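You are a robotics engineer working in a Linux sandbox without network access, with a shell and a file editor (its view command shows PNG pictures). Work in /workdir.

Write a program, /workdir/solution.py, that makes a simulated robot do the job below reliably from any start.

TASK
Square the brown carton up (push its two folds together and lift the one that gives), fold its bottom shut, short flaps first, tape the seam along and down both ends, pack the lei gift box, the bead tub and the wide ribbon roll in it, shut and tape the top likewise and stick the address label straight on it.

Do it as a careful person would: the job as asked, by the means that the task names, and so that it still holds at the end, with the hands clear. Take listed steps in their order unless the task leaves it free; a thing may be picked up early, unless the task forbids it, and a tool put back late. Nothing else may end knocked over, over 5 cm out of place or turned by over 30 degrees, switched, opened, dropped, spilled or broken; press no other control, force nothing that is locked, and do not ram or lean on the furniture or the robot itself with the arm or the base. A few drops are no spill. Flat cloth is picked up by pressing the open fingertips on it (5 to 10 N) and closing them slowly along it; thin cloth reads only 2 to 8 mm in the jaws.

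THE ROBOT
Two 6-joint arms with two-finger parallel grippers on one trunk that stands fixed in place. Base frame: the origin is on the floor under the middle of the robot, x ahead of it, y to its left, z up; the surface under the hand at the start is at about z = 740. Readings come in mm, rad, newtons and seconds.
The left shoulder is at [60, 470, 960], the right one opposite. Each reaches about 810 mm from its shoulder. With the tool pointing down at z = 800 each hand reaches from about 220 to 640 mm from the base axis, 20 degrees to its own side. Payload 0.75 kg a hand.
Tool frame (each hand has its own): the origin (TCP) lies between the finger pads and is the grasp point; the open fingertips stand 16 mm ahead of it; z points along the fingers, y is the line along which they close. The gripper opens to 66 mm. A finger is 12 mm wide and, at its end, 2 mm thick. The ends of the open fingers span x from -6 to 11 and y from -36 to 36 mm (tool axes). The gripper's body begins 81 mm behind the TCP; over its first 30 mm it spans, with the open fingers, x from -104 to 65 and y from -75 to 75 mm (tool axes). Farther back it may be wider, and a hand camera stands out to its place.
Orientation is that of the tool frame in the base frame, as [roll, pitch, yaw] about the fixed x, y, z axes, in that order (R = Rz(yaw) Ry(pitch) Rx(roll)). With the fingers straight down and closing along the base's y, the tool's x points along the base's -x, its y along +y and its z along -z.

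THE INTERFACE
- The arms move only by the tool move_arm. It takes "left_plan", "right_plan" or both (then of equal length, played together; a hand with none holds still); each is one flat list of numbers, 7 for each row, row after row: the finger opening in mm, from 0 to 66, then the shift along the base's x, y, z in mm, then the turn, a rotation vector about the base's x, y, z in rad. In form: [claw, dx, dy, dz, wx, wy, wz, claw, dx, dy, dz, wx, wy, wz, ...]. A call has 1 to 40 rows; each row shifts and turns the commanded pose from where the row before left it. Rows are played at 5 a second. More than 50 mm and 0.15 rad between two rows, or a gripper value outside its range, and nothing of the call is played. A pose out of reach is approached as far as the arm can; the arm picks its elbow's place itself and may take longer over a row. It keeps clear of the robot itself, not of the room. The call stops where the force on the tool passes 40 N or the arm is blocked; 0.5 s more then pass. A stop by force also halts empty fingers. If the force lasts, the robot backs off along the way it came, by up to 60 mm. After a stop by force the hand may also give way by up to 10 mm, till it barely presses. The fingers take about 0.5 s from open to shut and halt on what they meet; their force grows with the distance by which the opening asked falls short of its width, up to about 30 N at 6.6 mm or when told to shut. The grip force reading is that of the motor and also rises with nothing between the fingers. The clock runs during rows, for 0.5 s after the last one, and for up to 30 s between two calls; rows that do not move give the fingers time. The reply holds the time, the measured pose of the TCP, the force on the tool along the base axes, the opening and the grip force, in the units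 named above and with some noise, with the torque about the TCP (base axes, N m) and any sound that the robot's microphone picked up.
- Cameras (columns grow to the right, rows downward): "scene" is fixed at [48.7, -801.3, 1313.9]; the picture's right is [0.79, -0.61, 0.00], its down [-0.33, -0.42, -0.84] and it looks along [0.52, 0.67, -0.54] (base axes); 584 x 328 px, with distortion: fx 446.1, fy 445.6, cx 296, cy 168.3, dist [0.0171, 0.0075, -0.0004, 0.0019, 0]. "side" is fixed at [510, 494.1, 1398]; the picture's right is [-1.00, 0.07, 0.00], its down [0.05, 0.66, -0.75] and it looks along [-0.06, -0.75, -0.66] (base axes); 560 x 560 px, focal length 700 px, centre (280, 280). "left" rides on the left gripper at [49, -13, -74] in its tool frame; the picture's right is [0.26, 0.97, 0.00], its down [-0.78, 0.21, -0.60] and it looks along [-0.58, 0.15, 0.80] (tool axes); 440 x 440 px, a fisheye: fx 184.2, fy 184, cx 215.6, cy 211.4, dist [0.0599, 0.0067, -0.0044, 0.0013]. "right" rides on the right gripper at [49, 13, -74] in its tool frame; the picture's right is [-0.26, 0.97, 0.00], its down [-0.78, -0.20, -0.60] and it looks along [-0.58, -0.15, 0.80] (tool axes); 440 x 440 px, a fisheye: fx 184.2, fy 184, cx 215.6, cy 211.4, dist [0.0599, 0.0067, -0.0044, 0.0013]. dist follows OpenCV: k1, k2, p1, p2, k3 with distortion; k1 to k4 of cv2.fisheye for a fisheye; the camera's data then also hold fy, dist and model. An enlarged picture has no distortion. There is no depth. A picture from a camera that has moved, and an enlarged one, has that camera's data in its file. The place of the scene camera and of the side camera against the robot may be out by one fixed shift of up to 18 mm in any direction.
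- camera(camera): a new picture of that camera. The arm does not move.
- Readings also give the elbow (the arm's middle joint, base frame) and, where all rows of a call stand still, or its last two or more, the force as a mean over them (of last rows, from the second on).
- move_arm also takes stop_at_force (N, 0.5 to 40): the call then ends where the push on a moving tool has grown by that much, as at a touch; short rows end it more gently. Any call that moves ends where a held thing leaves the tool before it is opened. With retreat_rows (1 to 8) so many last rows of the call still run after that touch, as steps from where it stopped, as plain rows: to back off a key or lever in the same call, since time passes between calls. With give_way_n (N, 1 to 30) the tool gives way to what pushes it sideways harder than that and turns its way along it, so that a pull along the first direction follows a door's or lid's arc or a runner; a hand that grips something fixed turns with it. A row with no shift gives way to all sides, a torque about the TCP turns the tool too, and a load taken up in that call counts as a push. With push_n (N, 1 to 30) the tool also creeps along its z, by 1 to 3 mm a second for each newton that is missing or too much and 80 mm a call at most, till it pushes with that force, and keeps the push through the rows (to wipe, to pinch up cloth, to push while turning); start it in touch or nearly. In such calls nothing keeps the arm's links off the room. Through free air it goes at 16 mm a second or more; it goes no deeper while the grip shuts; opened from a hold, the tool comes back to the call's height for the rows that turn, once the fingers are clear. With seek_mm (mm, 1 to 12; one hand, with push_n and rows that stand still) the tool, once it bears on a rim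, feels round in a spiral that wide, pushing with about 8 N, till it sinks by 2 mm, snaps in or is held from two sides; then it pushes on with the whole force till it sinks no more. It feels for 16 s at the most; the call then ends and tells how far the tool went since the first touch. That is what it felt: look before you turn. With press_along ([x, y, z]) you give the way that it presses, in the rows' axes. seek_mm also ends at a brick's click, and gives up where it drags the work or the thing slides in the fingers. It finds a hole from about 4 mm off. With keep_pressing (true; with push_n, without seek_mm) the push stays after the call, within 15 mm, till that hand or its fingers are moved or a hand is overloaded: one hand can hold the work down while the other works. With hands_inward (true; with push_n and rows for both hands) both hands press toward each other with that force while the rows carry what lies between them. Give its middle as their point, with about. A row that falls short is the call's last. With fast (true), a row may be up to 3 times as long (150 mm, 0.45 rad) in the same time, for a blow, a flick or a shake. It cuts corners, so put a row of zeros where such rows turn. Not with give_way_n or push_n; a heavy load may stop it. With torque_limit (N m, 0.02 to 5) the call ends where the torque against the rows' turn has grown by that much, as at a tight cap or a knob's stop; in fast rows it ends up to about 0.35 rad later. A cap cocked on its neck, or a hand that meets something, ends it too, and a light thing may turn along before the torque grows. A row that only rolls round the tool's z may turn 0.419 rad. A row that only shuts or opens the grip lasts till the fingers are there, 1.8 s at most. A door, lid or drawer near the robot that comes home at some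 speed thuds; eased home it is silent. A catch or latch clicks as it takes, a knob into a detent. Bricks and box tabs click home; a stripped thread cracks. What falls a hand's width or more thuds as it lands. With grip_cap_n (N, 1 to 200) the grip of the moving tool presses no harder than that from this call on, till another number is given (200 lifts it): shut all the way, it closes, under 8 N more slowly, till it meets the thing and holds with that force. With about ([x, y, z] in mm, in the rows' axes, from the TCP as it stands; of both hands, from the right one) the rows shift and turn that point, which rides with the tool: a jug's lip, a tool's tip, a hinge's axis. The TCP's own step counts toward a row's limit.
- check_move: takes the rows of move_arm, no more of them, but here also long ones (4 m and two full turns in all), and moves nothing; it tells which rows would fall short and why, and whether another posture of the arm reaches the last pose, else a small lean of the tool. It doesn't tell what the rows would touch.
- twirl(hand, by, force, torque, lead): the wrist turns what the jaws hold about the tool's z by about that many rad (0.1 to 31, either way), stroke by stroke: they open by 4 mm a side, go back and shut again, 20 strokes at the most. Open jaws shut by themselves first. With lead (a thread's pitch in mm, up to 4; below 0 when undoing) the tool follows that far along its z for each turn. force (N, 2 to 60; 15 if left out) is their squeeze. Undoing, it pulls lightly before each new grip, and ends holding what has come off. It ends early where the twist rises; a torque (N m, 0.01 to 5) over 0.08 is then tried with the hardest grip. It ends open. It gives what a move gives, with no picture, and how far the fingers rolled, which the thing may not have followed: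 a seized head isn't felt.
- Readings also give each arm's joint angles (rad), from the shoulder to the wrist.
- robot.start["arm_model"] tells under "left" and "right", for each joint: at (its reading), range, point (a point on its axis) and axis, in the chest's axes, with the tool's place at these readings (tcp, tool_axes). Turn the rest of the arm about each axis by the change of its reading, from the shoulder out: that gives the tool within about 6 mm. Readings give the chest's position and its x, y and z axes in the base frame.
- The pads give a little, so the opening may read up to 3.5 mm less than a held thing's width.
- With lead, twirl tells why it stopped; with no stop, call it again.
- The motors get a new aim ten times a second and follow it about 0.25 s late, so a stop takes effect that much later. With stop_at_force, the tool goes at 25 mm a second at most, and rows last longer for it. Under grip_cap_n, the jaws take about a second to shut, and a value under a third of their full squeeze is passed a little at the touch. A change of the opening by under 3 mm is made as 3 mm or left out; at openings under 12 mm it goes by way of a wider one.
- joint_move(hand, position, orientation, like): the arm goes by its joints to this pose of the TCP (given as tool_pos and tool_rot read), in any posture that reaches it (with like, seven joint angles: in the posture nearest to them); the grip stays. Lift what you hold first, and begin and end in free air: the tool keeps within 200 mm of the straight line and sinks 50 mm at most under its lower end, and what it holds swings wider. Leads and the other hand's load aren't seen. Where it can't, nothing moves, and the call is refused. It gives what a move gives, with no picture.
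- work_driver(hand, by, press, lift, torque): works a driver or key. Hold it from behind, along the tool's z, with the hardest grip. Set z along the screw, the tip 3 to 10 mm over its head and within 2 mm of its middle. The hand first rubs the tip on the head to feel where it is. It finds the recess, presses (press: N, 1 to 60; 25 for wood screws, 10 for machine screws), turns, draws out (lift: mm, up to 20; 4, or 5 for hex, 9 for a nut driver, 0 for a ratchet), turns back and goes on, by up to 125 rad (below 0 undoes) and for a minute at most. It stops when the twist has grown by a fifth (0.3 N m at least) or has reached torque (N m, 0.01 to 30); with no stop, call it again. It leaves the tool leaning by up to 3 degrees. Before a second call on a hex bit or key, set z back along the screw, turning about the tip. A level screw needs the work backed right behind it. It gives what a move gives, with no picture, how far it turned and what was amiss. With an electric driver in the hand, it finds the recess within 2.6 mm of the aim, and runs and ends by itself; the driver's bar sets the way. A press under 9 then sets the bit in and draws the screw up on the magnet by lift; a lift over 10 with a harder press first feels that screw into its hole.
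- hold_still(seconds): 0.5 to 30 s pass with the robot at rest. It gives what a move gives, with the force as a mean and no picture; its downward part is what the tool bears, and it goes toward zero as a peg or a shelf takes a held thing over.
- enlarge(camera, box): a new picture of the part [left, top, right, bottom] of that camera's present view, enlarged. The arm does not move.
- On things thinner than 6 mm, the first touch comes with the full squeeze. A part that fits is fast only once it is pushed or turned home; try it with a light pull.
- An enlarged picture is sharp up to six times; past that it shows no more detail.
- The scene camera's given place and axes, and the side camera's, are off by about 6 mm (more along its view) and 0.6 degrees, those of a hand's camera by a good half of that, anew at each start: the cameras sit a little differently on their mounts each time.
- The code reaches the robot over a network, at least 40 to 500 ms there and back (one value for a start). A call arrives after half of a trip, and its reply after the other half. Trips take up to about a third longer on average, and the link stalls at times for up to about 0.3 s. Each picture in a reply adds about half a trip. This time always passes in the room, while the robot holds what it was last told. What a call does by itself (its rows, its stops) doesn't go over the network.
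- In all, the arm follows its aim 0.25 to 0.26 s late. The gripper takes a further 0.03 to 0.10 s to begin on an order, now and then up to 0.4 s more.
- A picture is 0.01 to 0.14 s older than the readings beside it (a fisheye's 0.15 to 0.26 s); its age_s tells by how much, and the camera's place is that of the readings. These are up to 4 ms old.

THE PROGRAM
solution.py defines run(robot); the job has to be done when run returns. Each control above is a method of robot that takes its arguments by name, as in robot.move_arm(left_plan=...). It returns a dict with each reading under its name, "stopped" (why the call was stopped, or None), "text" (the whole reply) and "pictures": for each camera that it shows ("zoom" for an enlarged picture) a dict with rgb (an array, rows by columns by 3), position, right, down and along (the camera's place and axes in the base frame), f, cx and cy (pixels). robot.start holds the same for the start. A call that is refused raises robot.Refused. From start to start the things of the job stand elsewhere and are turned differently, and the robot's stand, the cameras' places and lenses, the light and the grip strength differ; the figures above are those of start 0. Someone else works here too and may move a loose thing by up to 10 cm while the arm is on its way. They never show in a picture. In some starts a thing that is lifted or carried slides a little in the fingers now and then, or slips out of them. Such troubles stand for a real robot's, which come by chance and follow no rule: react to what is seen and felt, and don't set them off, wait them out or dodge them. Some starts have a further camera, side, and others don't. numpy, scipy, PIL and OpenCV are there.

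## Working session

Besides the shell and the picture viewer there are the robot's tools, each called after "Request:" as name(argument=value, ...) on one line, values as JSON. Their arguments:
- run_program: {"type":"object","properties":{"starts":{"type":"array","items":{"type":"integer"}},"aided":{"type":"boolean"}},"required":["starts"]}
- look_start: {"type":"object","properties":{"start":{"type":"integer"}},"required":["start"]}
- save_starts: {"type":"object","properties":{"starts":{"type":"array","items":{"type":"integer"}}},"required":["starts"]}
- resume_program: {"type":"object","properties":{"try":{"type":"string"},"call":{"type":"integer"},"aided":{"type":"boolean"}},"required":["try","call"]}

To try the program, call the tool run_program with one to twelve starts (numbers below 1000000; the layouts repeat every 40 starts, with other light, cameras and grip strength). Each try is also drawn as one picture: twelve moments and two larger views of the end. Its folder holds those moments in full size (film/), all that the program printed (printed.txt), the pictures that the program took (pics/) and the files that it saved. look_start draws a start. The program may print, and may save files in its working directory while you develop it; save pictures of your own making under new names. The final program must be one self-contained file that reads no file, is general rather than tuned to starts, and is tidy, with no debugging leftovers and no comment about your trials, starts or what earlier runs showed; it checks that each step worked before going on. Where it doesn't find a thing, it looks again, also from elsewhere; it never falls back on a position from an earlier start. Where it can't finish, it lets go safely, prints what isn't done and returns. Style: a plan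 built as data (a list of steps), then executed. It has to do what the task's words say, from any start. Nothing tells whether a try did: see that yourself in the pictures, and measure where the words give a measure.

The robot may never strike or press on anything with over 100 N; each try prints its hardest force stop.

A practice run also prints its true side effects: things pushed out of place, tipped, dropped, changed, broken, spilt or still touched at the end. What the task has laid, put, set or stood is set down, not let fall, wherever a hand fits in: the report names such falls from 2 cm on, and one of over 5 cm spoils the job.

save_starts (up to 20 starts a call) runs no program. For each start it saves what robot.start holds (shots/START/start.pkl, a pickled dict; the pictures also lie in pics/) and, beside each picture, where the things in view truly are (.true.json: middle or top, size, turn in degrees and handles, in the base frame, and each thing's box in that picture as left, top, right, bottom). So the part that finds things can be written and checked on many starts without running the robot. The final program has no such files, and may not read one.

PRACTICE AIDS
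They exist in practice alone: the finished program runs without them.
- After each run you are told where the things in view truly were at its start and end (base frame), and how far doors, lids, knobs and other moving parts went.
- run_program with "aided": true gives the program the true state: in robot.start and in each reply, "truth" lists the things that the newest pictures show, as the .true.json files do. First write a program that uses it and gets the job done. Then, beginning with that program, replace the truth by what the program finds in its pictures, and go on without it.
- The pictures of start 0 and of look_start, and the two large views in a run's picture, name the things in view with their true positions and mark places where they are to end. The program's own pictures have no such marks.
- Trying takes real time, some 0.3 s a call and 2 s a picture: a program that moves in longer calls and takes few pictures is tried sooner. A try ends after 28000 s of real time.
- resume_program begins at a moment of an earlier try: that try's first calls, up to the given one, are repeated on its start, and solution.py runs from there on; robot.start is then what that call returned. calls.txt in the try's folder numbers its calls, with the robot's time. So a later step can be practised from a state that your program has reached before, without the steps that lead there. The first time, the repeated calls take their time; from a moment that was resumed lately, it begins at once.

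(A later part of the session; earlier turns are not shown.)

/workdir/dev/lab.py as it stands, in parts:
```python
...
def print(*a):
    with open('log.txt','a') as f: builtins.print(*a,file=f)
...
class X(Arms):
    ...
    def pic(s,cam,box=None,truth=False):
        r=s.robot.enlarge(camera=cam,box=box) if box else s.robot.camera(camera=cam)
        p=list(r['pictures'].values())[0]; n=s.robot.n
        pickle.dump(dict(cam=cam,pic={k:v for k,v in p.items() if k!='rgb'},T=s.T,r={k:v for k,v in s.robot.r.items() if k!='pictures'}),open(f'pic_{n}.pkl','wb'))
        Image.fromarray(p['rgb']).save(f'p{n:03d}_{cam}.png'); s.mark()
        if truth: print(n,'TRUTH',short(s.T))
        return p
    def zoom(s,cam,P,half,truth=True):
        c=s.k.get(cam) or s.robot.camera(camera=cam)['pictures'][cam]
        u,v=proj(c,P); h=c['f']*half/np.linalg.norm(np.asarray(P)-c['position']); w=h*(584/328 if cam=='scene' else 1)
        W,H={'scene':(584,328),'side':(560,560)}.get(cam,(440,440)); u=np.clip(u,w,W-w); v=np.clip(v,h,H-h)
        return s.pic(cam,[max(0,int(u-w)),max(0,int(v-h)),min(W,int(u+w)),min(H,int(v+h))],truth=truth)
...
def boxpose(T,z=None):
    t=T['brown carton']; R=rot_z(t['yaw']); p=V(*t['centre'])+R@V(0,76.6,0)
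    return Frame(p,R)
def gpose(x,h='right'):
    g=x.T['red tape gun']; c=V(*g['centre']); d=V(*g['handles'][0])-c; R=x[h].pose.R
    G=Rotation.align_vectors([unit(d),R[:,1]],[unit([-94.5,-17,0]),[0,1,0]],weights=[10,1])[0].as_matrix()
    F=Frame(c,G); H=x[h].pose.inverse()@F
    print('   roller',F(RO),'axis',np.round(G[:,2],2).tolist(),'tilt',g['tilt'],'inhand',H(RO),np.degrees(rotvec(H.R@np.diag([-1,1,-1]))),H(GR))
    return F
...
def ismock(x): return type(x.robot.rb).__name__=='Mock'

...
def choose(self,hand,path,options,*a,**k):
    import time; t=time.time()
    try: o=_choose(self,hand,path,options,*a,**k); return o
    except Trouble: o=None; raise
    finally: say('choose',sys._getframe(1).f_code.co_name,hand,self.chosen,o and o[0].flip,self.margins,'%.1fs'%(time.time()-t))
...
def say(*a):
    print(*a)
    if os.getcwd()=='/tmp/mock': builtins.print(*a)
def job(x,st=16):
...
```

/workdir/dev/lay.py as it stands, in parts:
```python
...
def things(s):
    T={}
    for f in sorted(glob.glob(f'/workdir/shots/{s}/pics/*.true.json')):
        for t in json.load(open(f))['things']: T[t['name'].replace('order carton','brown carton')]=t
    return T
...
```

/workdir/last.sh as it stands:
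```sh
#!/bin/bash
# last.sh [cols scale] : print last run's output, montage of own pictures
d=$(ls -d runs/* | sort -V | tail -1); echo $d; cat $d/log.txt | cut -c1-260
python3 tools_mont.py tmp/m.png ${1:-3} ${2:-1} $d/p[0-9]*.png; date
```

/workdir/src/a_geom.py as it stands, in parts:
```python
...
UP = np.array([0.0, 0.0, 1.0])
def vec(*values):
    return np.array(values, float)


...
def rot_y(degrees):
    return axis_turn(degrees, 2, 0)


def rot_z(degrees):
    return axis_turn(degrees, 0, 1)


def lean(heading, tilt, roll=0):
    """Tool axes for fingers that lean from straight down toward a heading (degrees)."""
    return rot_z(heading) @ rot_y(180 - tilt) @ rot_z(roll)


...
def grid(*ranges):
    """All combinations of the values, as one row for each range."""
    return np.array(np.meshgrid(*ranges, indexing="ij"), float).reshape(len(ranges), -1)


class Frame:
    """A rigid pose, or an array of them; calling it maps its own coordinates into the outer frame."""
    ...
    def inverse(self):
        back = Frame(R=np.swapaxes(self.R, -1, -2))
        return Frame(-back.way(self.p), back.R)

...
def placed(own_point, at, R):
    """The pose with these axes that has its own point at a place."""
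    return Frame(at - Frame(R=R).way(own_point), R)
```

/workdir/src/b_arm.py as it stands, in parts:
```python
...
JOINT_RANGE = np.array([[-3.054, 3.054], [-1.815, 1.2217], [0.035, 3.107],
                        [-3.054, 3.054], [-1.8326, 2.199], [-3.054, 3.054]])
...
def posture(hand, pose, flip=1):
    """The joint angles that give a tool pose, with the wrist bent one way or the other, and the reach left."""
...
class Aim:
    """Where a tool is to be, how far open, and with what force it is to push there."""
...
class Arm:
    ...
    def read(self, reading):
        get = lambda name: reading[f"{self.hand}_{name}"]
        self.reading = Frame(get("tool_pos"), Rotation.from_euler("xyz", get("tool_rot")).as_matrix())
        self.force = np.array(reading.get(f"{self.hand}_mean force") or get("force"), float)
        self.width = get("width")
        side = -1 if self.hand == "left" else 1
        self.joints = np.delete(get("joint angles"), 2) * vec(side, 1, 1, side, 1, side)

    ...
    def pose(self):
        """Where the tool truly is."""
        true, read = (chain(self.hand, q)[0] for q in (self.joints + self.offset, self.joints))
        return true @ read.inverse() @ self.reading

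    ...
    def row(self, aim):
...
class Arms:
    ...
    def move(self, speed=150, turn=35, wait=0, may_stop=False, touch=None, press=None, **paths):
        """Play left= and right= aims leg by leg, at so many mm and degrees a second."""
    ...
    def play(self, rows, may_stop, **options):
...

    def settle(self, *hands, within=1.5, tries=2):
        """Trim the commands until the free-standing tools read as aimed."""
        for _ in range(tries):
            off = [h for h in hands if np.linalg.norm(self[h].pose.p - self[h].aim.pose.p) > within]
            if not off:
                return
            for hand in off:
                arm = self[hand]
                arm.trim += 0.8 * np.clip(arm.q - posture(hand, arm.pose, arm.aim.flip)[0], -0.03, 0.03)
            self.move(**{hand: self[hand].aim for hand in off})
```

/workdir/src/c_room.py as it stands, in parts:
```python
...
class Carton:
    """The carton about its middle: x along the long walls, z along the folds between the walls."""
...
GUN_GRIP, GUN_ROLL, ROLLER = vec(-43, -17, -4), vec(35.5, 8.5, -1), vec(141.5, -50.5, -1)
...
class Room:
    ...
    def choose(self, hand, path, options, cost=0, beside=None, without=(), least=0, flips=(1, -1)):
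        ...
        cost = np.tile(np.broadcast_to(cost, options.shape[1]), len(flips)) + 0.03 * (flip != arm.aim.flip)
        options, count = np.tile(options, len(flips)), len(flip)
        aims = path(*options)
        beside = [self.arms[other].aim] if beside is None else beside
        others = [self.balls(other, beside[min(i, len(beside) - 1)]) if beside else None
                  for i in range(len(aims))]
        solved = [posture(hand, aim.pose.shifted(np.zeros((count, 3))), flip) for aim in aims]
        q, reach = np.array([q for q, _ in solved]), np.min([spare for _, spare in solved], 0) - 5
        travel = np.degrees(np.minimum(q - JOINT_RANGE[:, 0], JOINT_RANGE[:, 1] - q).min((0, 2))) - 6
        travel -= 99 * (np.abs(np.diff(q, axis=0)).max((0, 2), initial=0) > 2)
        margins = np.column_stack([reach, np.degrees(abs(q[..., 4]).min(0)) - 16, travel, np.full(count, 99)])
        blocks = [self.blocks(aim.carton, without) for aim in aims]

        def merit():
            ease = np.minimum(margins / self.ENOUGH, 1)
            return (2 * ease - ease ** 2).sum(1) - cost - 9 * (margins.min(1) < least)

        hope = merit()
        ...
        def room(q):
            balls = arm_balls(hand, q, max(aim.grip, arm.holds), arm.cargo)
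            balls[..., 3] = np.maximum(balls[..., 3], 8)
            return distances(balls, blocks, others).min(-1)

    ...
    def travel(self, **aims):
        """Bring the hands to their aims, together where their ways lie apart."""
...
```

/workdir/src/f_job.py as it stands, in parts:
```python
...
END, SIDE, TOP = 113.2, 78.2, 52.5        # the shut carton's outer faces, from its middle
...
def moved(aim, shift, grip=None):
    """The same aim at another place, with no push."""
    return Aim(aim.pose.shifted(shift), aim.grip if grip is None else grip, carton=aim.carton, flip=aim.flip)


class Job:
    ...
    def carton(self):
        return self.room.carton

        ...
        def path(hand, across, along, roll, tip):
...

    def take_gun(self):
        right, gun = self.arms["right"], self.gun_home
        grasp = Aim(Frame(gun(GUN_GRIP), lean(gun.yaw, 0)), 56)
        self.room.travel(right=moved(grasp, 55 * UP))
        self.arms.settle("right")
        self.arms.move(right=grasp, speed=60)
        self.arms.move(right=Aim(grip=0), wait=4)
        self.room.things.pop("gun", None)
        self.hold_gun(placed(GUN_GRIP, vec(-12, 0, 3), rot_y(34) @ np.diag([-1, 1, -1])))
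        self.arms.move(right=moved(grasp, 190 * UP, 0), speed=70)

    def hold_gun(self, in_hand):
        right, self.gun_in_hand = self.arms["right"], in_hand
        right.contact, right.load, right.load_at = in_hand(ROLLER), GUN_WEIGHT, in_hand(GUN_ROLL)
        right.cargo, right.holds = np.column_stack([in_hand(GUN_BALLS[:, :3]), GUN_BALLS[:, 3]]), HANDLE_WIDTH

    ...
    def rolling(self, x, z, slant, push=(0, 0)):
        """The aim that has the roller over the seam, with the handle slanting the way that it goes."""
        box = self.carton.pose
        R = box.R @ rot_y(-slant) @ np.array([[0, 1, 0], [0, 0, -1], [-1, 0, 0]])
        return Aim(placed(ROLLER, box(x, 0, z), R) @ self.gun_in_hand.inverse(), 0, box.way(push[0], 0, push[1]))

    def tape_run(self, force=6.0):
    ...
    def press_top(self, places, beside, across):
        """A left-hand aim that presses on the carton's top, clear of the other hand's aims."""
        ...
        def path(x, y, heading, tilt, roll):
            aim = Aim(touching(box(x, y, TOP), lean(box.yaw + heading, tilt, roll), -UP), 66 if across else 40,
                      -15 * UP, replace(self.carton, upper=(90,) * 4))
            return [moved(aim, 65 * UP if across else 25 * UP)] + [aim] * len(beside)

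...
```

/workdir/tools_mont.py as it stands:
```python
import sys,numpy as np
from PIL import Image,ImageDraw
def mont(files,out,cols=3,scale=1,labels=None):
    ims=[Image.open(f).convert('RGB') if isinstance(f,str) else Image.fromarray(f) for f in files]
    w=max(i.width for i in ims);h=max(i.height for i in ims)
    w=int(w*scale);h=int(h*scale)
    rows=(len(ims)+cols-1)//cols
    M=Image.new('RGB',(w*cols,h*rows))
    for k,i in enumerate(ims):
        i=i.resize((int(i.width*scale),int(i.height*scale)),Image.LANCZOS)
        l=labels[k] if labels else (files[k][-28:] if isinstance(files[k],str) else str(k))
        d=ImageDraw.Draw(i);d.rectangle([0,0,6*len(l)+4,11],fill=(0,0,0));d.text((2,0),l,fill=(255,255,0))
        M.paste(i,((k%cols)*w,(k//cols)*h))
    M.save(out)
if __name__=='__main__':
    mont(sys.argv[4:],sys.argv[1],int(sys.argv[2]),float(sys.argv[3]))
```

View /workdir/tmp/m.png

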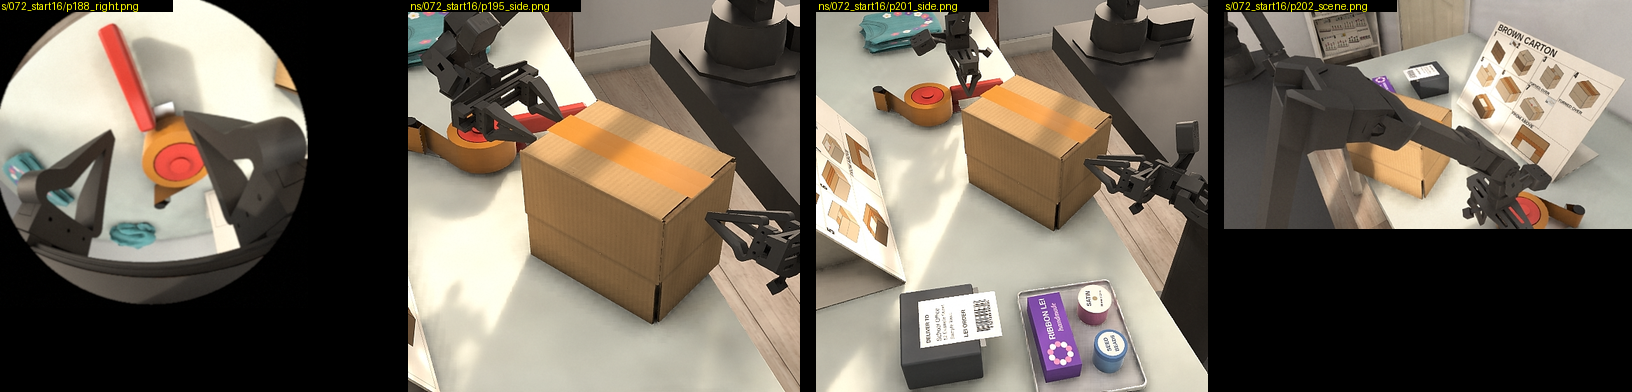

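```bash
cd /workdir && cat > solution.py <<'E'
import sys; sys.path.insert(0,'/workdir/dev')
from lab import *
@guarded
def run(robot):
    x=X(robot,('072_start16',195)); L=x['left']; R=x['right']; x.quiet=True
    j=job(x); j.room.carton=Carton(boxpose(x.T),90,(90,)*4); j.gun_home=Frame((494,-465,769),rot_z(1))
    def look(): x.zoom('side',(390,-130,900),190)
    j.take_gun()
    up,first,second,down=j.tape_run()
    h=j.press_top(((-60,-30,0,30,60),(50,)),up+first+second+down,False)
    j.room.travel(left=h[0],right=j.rolling(165,20,-50)); x.move(left=[moved(h[1],0),h[1]],speed=40); x.settle('right'); x.pic('scene',truth=True)
    def where():
        if ismock(x): return
        F=gpose(x); say('   in box',j.carton.pose.inverse()(F(ROLLER)),'Tz',R.pose.R[:,2]@x.robot.r['right_torque']*100); return F
    if not ismock(x): j.hold_gun(R.pose.inverse()@where())
    x.quiet=False
    up,first,second,down=j.tape_run()
    x.move(right=[moved(up[0],j.carton.pose.way(10,0,0)),moved(up[0],0),up[0]],speed=40,wait=2); x.pic('scene'); where()
    x.move(right=up[1:]+first,speed=50,turn=25); x.pic('scene',truth=True); where()
    x.move(right=second+down[:1],speed=60,turn=25); look(); where()
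    x.move(right=down[1:],speed=40,turn=25); look(); where()
    x.move(right=[j.rolling(-END-20,TOP-55,60),j.rolling(-END-24,TOP-58,35)],speed=40,turn=25); look(); where()
    x.move(right=[j.rolling(-END-50,TOP-50,35)],speed=40,turn=25); look(); where()
E
python3 dev/mock.py 16 2>&1| tail -5
```

```text
choose press_top left [-60.  50. -45.  50. 180.] -1 [45.2 40.5 20.  11.8] 0.1s
call 210 right {'jump', 'limit[5]'} [  34.  -11.  108.   -3.   30. -177.]
mock ok
```

```bash
cd /workdir && cat > tmp/t1.py <<'E'
import sys; sys.path.insert(0,'/workdir/dev')
from lab import *
import builtins; P=builtins.print
class A: pass
j=Job(None,A(),None)
for sag in (34,20):
  j.gun_in_hand=placed(GUN_GRIP, vec(-12, 0, 3), rot_y(sag) @ np.diag([-1, 1, -1]))
  for (cx,cy,cz,yaw) in ((396,-151,866,-58),(396,-151,866,-45),(396,-151,866,-70),(400,-200,866,-58),(400,-200,793,-58)):
    j.room.carton=Carton(Frame((cx,cy,cz),rot_z(yaw)))
    up,f,s,d=j.tape_run()
    P(sag,cx,cy,cz,yaw,'|'.join('%s %d'%(np.degrees(posture('right',a.pose)[0][3:]).round().astype(int),posture('right',a.pose)[1]) for a in (up[0],f[0],s[1],d[0],d[-2],d[-1])))
E
python3 tmp/t1.py
```

```text
34 396 -151 866 -58 [ 81  64 118] 180|[  7  29 172] 199|[ -49   49 -134] 158|[ -60   68 -134] 97|[ -78   90 -155] 24|[ -78   88 -148] 30
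34 396 -151 866 -45 [ 74  73 127] 98|[ 33  36 139] 174|[ -38   36 -151] 185|[ -60   55 -136] 151|[ -81   80 -140] 103|[ -82   79 -133] 111
34 396 -151 866 -70 [ 89  57 110] 260|[ -24   32 -151] 213|[ -54   60 -125] 129|[ -60   80 -135] 48|[ -79   99 -168] -42|[ -78   98 -164] -37
34 400 -200 866 -58 [ 77  69 118] 164|[ 22  31 154] 210|[ -48   45 -137] 190|[ -61   64 -131] 137|[ -78   87 -144] 72|[ -79   86 -137] 79
34 400 -200 793 -58 [ 82  67 107] 174|[ 37  19 137] 258|[ -61   36 -119] 235|[ -68   59 -118] 173|[ -79   85 -135] 81|[ -79   84 -129] 81
20 396 -151 866 -58 [101  59 100] 226|[ 32   8 146] 246|[ -76   38 -109] 205|[ -78   57 -117] 143|[ -87   76 -141] 73|[ -89   76 -134] 78
20 396 -151 866 -45 [ 91  65 112] 143|[ 71  24 102] 219|[ -71   20 -119] 232|[ -82   44 -116] 198|[ -94   69 -128] 152|[ -97   70 -121] 159
20 396 -151 866 -70 [113  54  90] 305|[ -64   17 -111] 261|[ -75   52 -106] 173|[ -74   68 -120] 92|[ -83   85 -160] 5|[ -83   84 -152] 10
20 400 -200 866 -58 [ 96  64 103] 210|[ 62  16 114] 257|[ -75   33 -111] 238|[ -80   54 -114] 185|[ -89   75 -133] 121|[ -91   75 -126] 127
20 400 -200 793 -58 [101  65  91] 215|[119  16  55] 302|[-99  32 -83] 280|[-90  53 -98] 217|[ -92   75 -123] 128|[ -93   76 -117] 127
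```

```bash
cd /workdir && sed -i 's|for sag in (34,20):|for sag in (30,49):|; s|vec(-12, 0, 3), rot_y(sag) @ np.diag(\[-1, 1, -1\])|vec(8, 0, 3), rot_y(-sag) @ np.diag([1, -1, -1])|' tmp/t1.py && python3 tmp/t1.py
```

```text
30 396 -151 866 -58 [ 87  62 -68] 198|[ 10  22 -11] 216|[-56  44  53] 176|[-65  64  51] 114|[-80  85  31] 42|[-81  84  37] 48
30 396 -151 866 -45 [ 78  70 -58] 115|[ 41  31 -49] 191|[-45  30  35] 203|[-66  51  50] 169|[-85  76  44] 121|[-86  76  51] 129
30 396 -151 866 -70 [ 96  55 -76] 277|[-31  27  37] 231|[-60  57  61] 145|[-64  76  50] 64|[-80  95  12] -25|[-79  95  16] -19
30 400 -200 866 -58 [ 82  67 -66] 181|[ 29  26 -33] 228|[-54  40  50] 208|[-66  61  54] 155|[-81  83  40] 90|[-82  82  47] 97
30 400 -200 793 -58 [ 87  66 -78] 189|[ 56  14 -63] 274|[-72  34  71] 252|[-74  56  68] 189|[-82  82  49] 98|[-83  81  55] 98
49 396 -151 866 -58 [ 65  74 -49] 133|[ 3 51 -5] 150|[-34  65  32] 111|[-48  84  34] 50|[-76 107   9] -22|[-74 106  14] -15
49 396 -151 866 -45 [ 61  86 -41] 52|[ 16  55 -25] 127|[-26  56  18] 136|[-46  72  32] 102|[-72  94  30] 55|[-72  91  36] 63
49 396 -151 866 -70 [ 70  66 -54] 212|[-11  52  17] 165|[-38  75  42] 84|[-50 100  29] 4|[-76 112  12] -88|[-74 111  16] -81
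49 400 -200 866 -58 [ 63  80 -49] 117|[ 10  52 -15] 162|[-32  61  29] 142|[-48  79  37] 90|[-72 102  24] 25|[-71 100  31] 33
49 400 -200 793 -58 [ 65  75 -59] 130|[ 13  38 -19] 210|[-38  50  39] 187|[-51  70  48] 127|[-70  99  34] 35|[-69  97  39] 36
```

```bash
cd /workdir && python3 - <<'E'
p='src/f_job.py'; s=open(p).read()
a=s.index("    def take_gun(self):"); b=s.index("    def hold_gun")
s=s[:a]+'''    def gun_grasp(self, gun):
        """Aims high over the gun's handle, just over it, and round it."""
        def path(turn):
            grasp = Aim(Frame(gun(GUN_GRIP), lean(gun.yaw + turn, 0, 180)), 60)
            return [moved(grasp, 190 * UP), moved(grasp, 55 * UP), grasp]

        turns = grid(range(-14, 15))
        return self.room.choose("right", path, turns, abs(turns[0]) / 5, without=("gun",), least=-9)

    def take_gun(self):
        """Lift the gun with a light grip, so that it swivels nose down till its handle rests on the hand."""
        high, over, grasp = self.gun_grasp(self.gun_home)
        self.room.travel(right=over)
        self.arms.settle("right")
        self.arms.move(right=grasp, speed=60)
        self.arms.squeeze("right", 12)
        self.room.things.pop("gun", None)
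        self.hold_gun(placed(GUN_GRIP, vec(10, 0, 4), rot_y(-49) @ np.diag([1, -1, -1])))
        self.arms.move(right=moved(high, 0, 0), speed=70, wait=2)
        self.arms.squeeze("right")

'''+s[b:]
open(p,'w').write(s)
p='src/b_arm.py'; s=open(p).read()
s=s.replace('''    def settle(self, *hands''','''    def squeeze(self, hand, force=200):
        """Shut the fingers with no more than this force."""
        arm = self[hand]
        self.play({hand: [arm.row(replace(arm.aim, grip=0)) for _ in range(6)]}, False, grip_cap_n=force)
        return arm.width

    def settle(self, *hands''')
open(p,'w').write(s)
E
sed -i 's|j.take_gun()$|j.take_gun(); x.pic("right"); x.pic("scene"); ismock(x) or j.hold_gun(R.pose.inverse()@gpose(x))|' solution.py
sed -i "s|H.R@np.diag(\[-1,1,-1\])|H.R@np.diag([1,-1,-1])|; s|align_vectors(\[unit(d),R\[:,1\]\]|align_vectors([unit(d),-R[:,1]]|" dev/lab.py
sed -i "s|    def look(): x.zoom('side',(390,-130,900),190)|    j.carry(390,-190,-50); x.pic('scene'); j.room.carton=j.carton if ismock(x) else replace(j.carton,pose=boxpose(x.T))\n    def look(): x.zoom('side',(370,-150,900),190)|" solution.py; python3 dev/mock.py 16 2>&1| tail -8
```

```text
choose carry_plan left [  0.  24. 270.   0.] -1 [170.6  39.5  20.4  13.5] 0.1s
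choose carry_plan right [  0.  24. 240.   8.] 1 [53.2 87.6  3.4 28. ] 0.0s
choose gun_grasp right [6.] 1 [163.6  24.3  -2.2  38. ] 0.0s
choose press_top left [-60.  50. -45.  50. 180.] -1 [46.6 30.3 20.4 11.8] 0.1s
mock ok
```

```bash
cd /workdir && python3 - <<'E'
p='src/c_room.py'; s=open(p).read()
s=s.replace("        travel = np.degrees(np.minimum(q - JOINT_RANGE[:, 0], JOINT_RANGE[:, 1] - q).min((0, 2))) - 6\n","        low, high = JOINT_RANGE.T + arm.offset\n        travel = np.degrees(np.minimum(q - low, high - q).min((0, 2))) - 3\n")
open(p,'w').write(s)
p='src/f_job.py'; s=open(p).read()
s=s.replace('abs(turns[0]) / 5, without=("gun",), least=-9)','abs(turns[0]) / 5, without=("gun",))')
open(p,'w').write(s)
E
python3 dev/mock.py 16 2>&1| tail -3
```

```text
choose gun_grasp right [6.] 1 [163.6  24.3   0.2  38. ] 0.0s
choose press_top left [-60.  50. -45.  50. 180.] -1 [46.6 30.3 23.7 11.8] 0.1s
mock ok
```

Request:
resume_program(try="072_start16", call=195, aided=true)

```text
start 16: the program ran to its end; ended at 542 s after 34 calls; force stops 0; side effects: order carton back bottom is still touched; order gun is still touched; picture: runs/073_start16/film.png
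truly, at the start (base frame, mm): brown carton middle [479.0, -87.0, 742.0], turned -92.0 degrees; lei gift box middle [495.0, 193.0, 763.0], turned -97.0 degrees; brown carton inside top [434.0, -86.0, 818.0], turned -92.0 degrees; bead tub middle [427.0, 246.0, 767.0], turned -99.0 degrees; wide ribbon roll middle [414.0, 165.0, 764.0], turned -109.0 degrees; address label middle [626.0, 151.0, 815.0], turned -99.0 degrees; order tray middle [455.0, 199.0, 746.0], turned -99.0 degrees; brown carton front bottom flap middle [390.0, -84.0, 742.0], turned to 0.0 degrees (shut 90.0, open 0.0); brown carton back bottom flap middle [386.0, -234.0, 751.0], turned to 0.0 degrees (shut 90.0, open 0.0); brown carton left bottom flap middle [395.0, -49.0, 748.0], turned to 0.0 degrees (shut 90.0, open 0.0); brown carton right bottom flap middle [388.0, -269.0, 744.0], turned to -0.0 degrees (shut 90.0, open 0.0); brown carton back wall middle [474.0, -237.0, 751.0], turned to 178.0 degrees (shut 90.0, open 0.0); brown carton left wall middle [480.0, -52.0, 748.0], turned to 2.0 degrees (shut 90.0, open 0.0); brown carton right wall middle [473.0, -272.0, 744.0], turned to 2.0 degrees (shut 90.0, open 0.0); label feeder middle [651.0, 146.0, 777.0], turned -99.0 degrees; brown carton left top flap middle [565.0, -54.0, 748.0], turned to 0.0 degrees (shut 90.0, open 0.0)
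truly, at the end (base frame, mm): brown carton middle [322.0, -236.0, 866.0], turned -52.0 degrees; lei gift box middle [495.0, 193.0, 763.0], turned -97.0 degrees; brown carton inside top [382.0, -189.0, 911.0], turned -52.0 degrees; bead tub middle [427.0, 246.0, 767.0], turned -99.0 degrees; wide ribbon roll middle [414.0, 165.0, 764.0], turned -109.0 degrees; address label middle [626.0, 151.0, 815.0], turned -99.0 degrees; brown carton left bottom flap middle [338.0, -131.0, 913.0], turned to 90.0 degrees (shut 90.0, open 0.0); brown carton back bottom flap middle [414.0, -166.0, 917.0], turned to 90.3 degrees (shut 90.0, open 0.0); red tape gun middle [224.0, -43.0, 1012.0], turned -80.0 degrees; brown carton left wall middle [314.0, -101.0, 866.0], turned to 89.5 degrees (shut 90.0, open 0.0); brown carton back wall middle [444.0, -143.0, 866.0], turned to 90.5 degrees (shut 90.0, open 0.0); brown carton front bottom flap middle [352.0, -213.0, 917.0], turned to 90.2 degrees (shut 90.0, open 0.0); brown carton right bottom flap middle [428.0, -248.0, 913.0], turned to 90.0 degrees (shut 90.0, open 0.0); brown carton left top flap middle [314.0, -101.0, 782.0], turned to -0.0 degrees (shut 90.0, open 0.0); brown carton back top flap middle [444.0, -143.0, 778.0], turned to 0.5 degrees (shut 90.0, open 0.0); brown carton right wall middle [451.0, -278.0, 866.0], turned to 89.5 degrees (shut 90.0, open 0.0)
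truly, parts that move: brown carton front bottom flap turns from 90 (shut) to 0 (open) degrees: 0 at the start, 0 to 90.3 on the way, 90.2 at the end; brown carton back bottom flap turns from 90 (shut) to 0 (open) degrees: 0 at the start, 0 to 90.3 on the way, 90.3 at the end; brown carton left bottom flap turns from 90 (shut) to 0 (open) degrees: 0 at the start, 0 to 90 on the way, 90 at the end; brown carton right bottom flap turns from 90 (shut) to 0 (open) degrees: -0 at the start, -0 to 90 on the way, 90 at the end; brown carton back wall turns from 90 (shut) to 0 (open) degrees: 178 at the start, 90.5 to 178 on the way, 90.5 at the end; brown carton left wall turns from 90 (shut) to 0 (open) degrees: 2 at the start, 2 to 89.5 on the way, 89.5 at the end; brown carton right wall turns from 90 (shut) to 0 (open) degrees: 2 at the start, 2 to 89.5 on the way, 89.5 at the end; brown carton left top flap turns from 90 (shut) to 0 (open) degrees: 0 at the start, 0 to 0 on the way, -0 at the end
```

```bash
cd /workdir && ./last.sh 4 0.7
```

```text
runs/073_start16
choose carry_plan left [  0.  24. 270.   0.] -1 [170.6  39.5  23.7  13.5] 0.1s
choose carry_plan right [  0.  24. 240.   8.] 1 [53.2 87.6  5.1 28. ] 0.0s
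choose gun_grasp right [6.] 1 [163.6  24.3   0.2  38. ] 0.0s
   roller [ 591.5 -498.2  808.7] axis [0.76, 0.09, 0.65] tilt 49 inhand [130.6  29.3 145.6] [  0.2 -49.4  -0.4] [ 8.3 -2.9  7.2]
choose press_top left [-60.  50. -45.  50. 180.] -1 [48.3 29.9 24.1 11.8] 0.1s
217 TRUTH Bb=90.3 Bf=90.3 Bl=90 Br=90 wl=89.5 wr=89.5 carton[329, -239, 866] y-50 t90
   roller [ 490.9 -316.5  888.4] axis [-0.78, -0.62, 0.01] tilt 95 inhand [138.8  31.  145.6] [  0.3 -50.   -0.6] [17.7 -0.4  5.9]
   in box [163.4  -2.4  22.4] Tz -14.77445270205309
218 t515 r tip[ 588.4 -397.2  982.9] e[-3.5  0.4  4.8] F[ 9.4 -6.3 -4.2] w22.5
   roller [ 462.2 -288.7  884. ] axis [-0.76, -0.65, 0.03] tilt 92 inhand [141.4  22.6 146.3] [  1.4 -49.6  -2.9] [18.6 -0.7  6.4]
   in box [123.7  -6.5  18. ] Tz -54.68983490795538
220 t522 r tip[ 454.2 -237.2 1117.3] e[-4.2  1.5 -1.1] F[4.1 1.4 0.5] w21.8
221 TRUTH Bb=90.3 Bf=90.2 Bl=90 Br=90 wl=89.5 wr=89.5 carton[322, -235, 866] y-52 t90
   roller [ 404.8 -230.5  930.8] axis [-0.76, -0.65, 0.05] tilt 87 inhand [143.   33.6 141.3] [  0.4 -48.2  -0.8] [17.5  2.9  5.3]
   in box [ 42.2 -13.1  64.8] Tz 6.669647828394837
222 t528 r tip[ 278.2  -40.3 1102.9] e[-14.4   0.8  -6.6] F[-1.1 -5.  -6.2] w21.8
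223 TRUTH Bb=90.3 Bf=90.2 Bl=90 Br=90 wl=89.5 wr=89.5 carton[322, -235, 866] y-52 t90
   roller [ 289.9 -109.2  923.4] axis [-0.76, -0.65, 0.07] tilt 84 inhand [142.3  35.4 141. ] [  0.3 -48.3  -0.8] [17.   4.5  4.9]
   in box [-124.6  -23.1   57.4] Tz 17.34123877837572
224 t535 r tip[232.3  29.7 976.4] e[ 11.6 -15.   11.3] F[0.2 2.  6.2] w23.7
225 TRUTH Bb=90.3 Bf=90.2 Bl=90 Br=90 wl=89.5 wr=89.5 carton[322, -235, 866] y-52 t90
   roller [ 313.9 -134.9  929.1] axis [-0.8, -0.58, 0.16] tilt 76 inhand [150.    8.1 131.9] [  3.3 -44.5  -8. ] [14.3  2.1  2.6]
   in box [-89.5 -21.3  63.1] Tz -93.85858403886645
226 t539 r tip[ 255.7  -10.4 1051. ] e[-9.5 -2.9 17.3] F[1.3 5.4 8.5] w26.0
227 TRUTH Bb=90.3 Bf=90.2 Bl=90 Br=90 wl=89.5 wr=89.5 carton[322, -236, 866] y-52 t90
   roller [ 285.7 -154.3  927.5] axis [-0.78, -0.56, 0.28] tilt 62 inhand [171.8  -9.7 101.1] [  3.9 -33.2 -13.1] [13.8  0.8  0.6]
   in box [-92.7 -55.3  61.5] Tz -108.82937254841329
228 t541 r tip[ 238.3    7.9 1051.1] e[-10.1  -4.3   9.5] F[ 0.4 -4.9 -1.5] w24.1
229 TRUTH Bb=90.3 Bf=90.2 Bl=90 Br=90 wl=89.5 wr=89.5 carton[322, -236, 866] y-52 t90
   roller [208.1 -89.4 869.9] axis [-0.79, -0.55, 0.27] tilt 75 inhand [174.1  77.   99.5] [ -2.6 -34.    8.4] [25.6 16.   2.6]
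   in box [-192.3  -73.1    3.9] Tz -20.76653237673339
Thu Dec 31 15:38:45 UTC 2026
```

View /workdir/tmp/m.png

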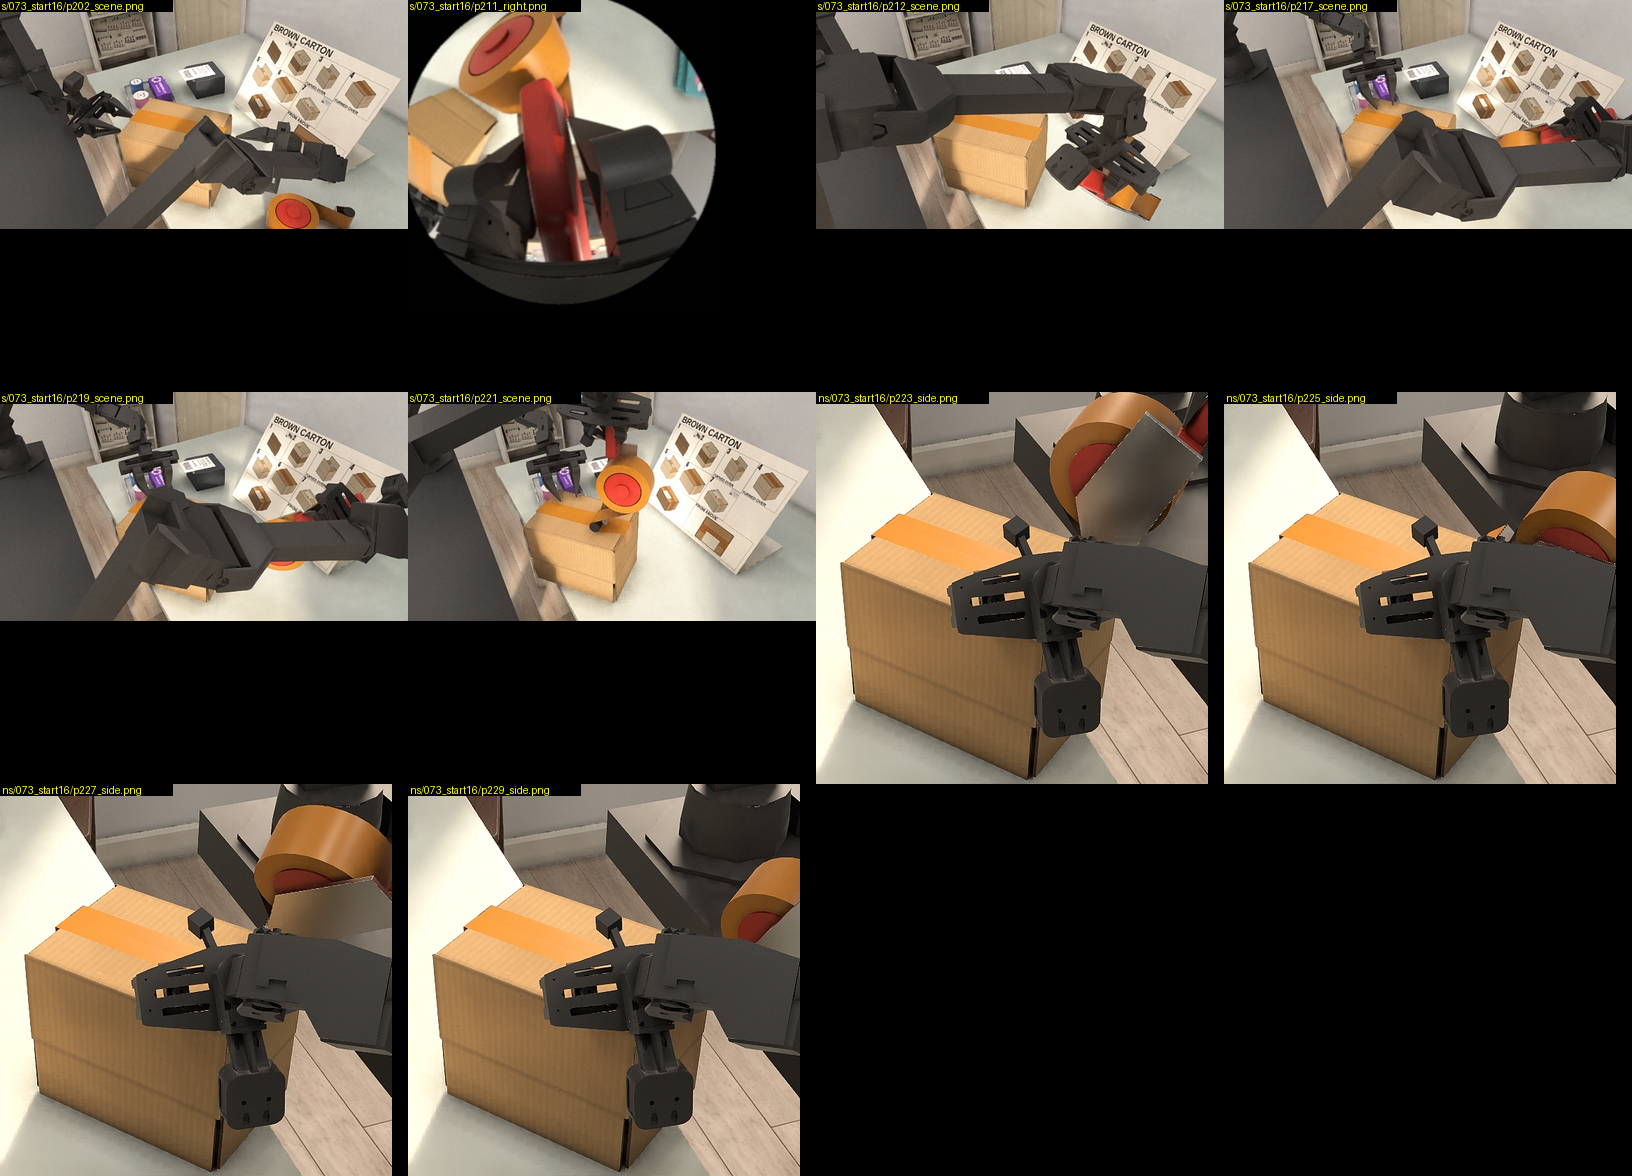

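```bash
cd /workdir; cat runs/068_start16/*.py | head -30; cat runs/068_start16/log.txt | cut -c1-170 | head -40; python3 - <<'E'
from PIL import Image
a=Image.open('/workdir/runs/073_start16/p221_scene.png').crop((140,80,380,310)).resize((600,575),Image.LANCZOS)
import glob
fs=sorted(glob.glob('/workdir/runs/068_start16/p[0-9]*.png')); print(fs)
b=Image.open(fs[-1]); b=b.resize((int(b.width*575/b.height),575))
o=Image.new('RGB',(600+b.width,575)); o.paste(a,(0,0)); o.paste(b,(600,0)); o.save('/workdir/tmp/m.png')
E
```

```text
import sys; sys.path.insert(0,'/workdir/dev')
from lab import *
@guarded
def run(robot):
    x=X(robot,('059_start16',135)); L=x['left']; R=x['right']; x.quiet=True
    B=x.k['B']; H=x.k['H']; R.contact=H(RO); R.load=3; R.load_at=H(35,0,0); R.trim*=0
    def rep(): print(x.robot.n,'R',B.inverse()(R.pose(R.contact)),R.force,x.robot.r['right_torque'],R.width)
    def at(p,ln,F=(0,0,0)): return Aim(gunat(B,p,ln)@H.inverse(),0,B.R@V(*F))
    x.move(left=Aim(push=(0,0,-16)))
    for ln,F in ((-32,3),(-32,4.5),(-32,6),(-34,8)):
        x.move(right=at((145,0,10),ln)); rep(); x.move(right=at((124,0,10),ln,(-F,0,0)),speed=20,wait=3); rep()
        x.move(right=at((124,0,30),ln,(-F,0,0)),speed=20,wait=2); rep()
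        x.move(right=[at((135,0,35),ln),at((135,0,70),10)],speed=40); x.zoom('scene',B(120,0,30),90)
137 R [145.1   0.5  12.7] [ 2.5  1.1 -3.6] [-0.16, 0.01, 0.0] 21.6
138 R [124.9  -1.   11.7] [-2.9 -5.6 -4.4] [-0.53, 0.11, 0.07] 21.6
139 R [123.1  -2.1  28.6] [ 0.4 -3.6 -6.9] [-0.66, 0.09, 0.04] 21.6
141 TRUTH Bb=90.3 Bf=90.3 Bl=90 Br=90 Tf=2.9 wl=89.5 carton[338, -110, 866] y-101 t90
142 R [145.8   2.   12.6] [ 3.4  0.2 -3. ] [-0.13, 0.03, -0.03] 21.6
143 R [123.   -2.   11.7] [-3.3 -6.5 -4.4] [-0.75, 0.22, 0.05] 21.8
144 R [120.4  -2.8  30.9] [ 0.1 -5.  -6.8] [-0.85, 0.14, 0.05] 22.1
146 TRUTH Bb=90.3 Bf=90.3 Bl=90 Br=90 Tf=3.1 wl=89.4 carton[338, -110, 866] y-101 t90
147 R [146.5   0.8  12.4] [ 2.4  0.9 -3.4] [-0.13, 0.04, 0.0] 21.6
148 R [119.4  -5.1  14.5] [-3.6 -6.8 -4.2] [-1.02, 0.17, -0.04] 22.3
149 R [113.9  -6.6  34.2] [ 0.2 -4.6 -6.8] [-0.99, 0.2, -0.06] 22.7
151 TRUTH Bb=90.3 Bf=90.3 Bl=90 Br=90 Tf=3.2 wl=89.4 carton[338, -110, 866] y-101 t90
152 R [144.9  -1.3  12.7] [ 3.2  0.1 -3. ] [-0.13, 0.07, -0.06] 21.6
153 R [113.7  -9.6  16.6] [-3.2 -8.  -4.3] [-0.93, 0.15, 0.03] 22.9
154 R [108.7  -8.4  38.9] [ 0.6 -5.9 -6.8] [-1.01, 0.14, -0.02] 23.5
156 TRUTH Bb=90.3 Bf=90.3 Bl=90 Br=90 Tf=3.2 wl=89.4 carton[338, -110, 866] y-101 t90
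['/workdir/runs/068_start16/p141_scene.png', '/workdir/runs/068_start16/p146_scene.png', '/workdir/runs/068_start16/p151_scene.png', '/workdir/runs/068_start16/p156_scene.png']
```

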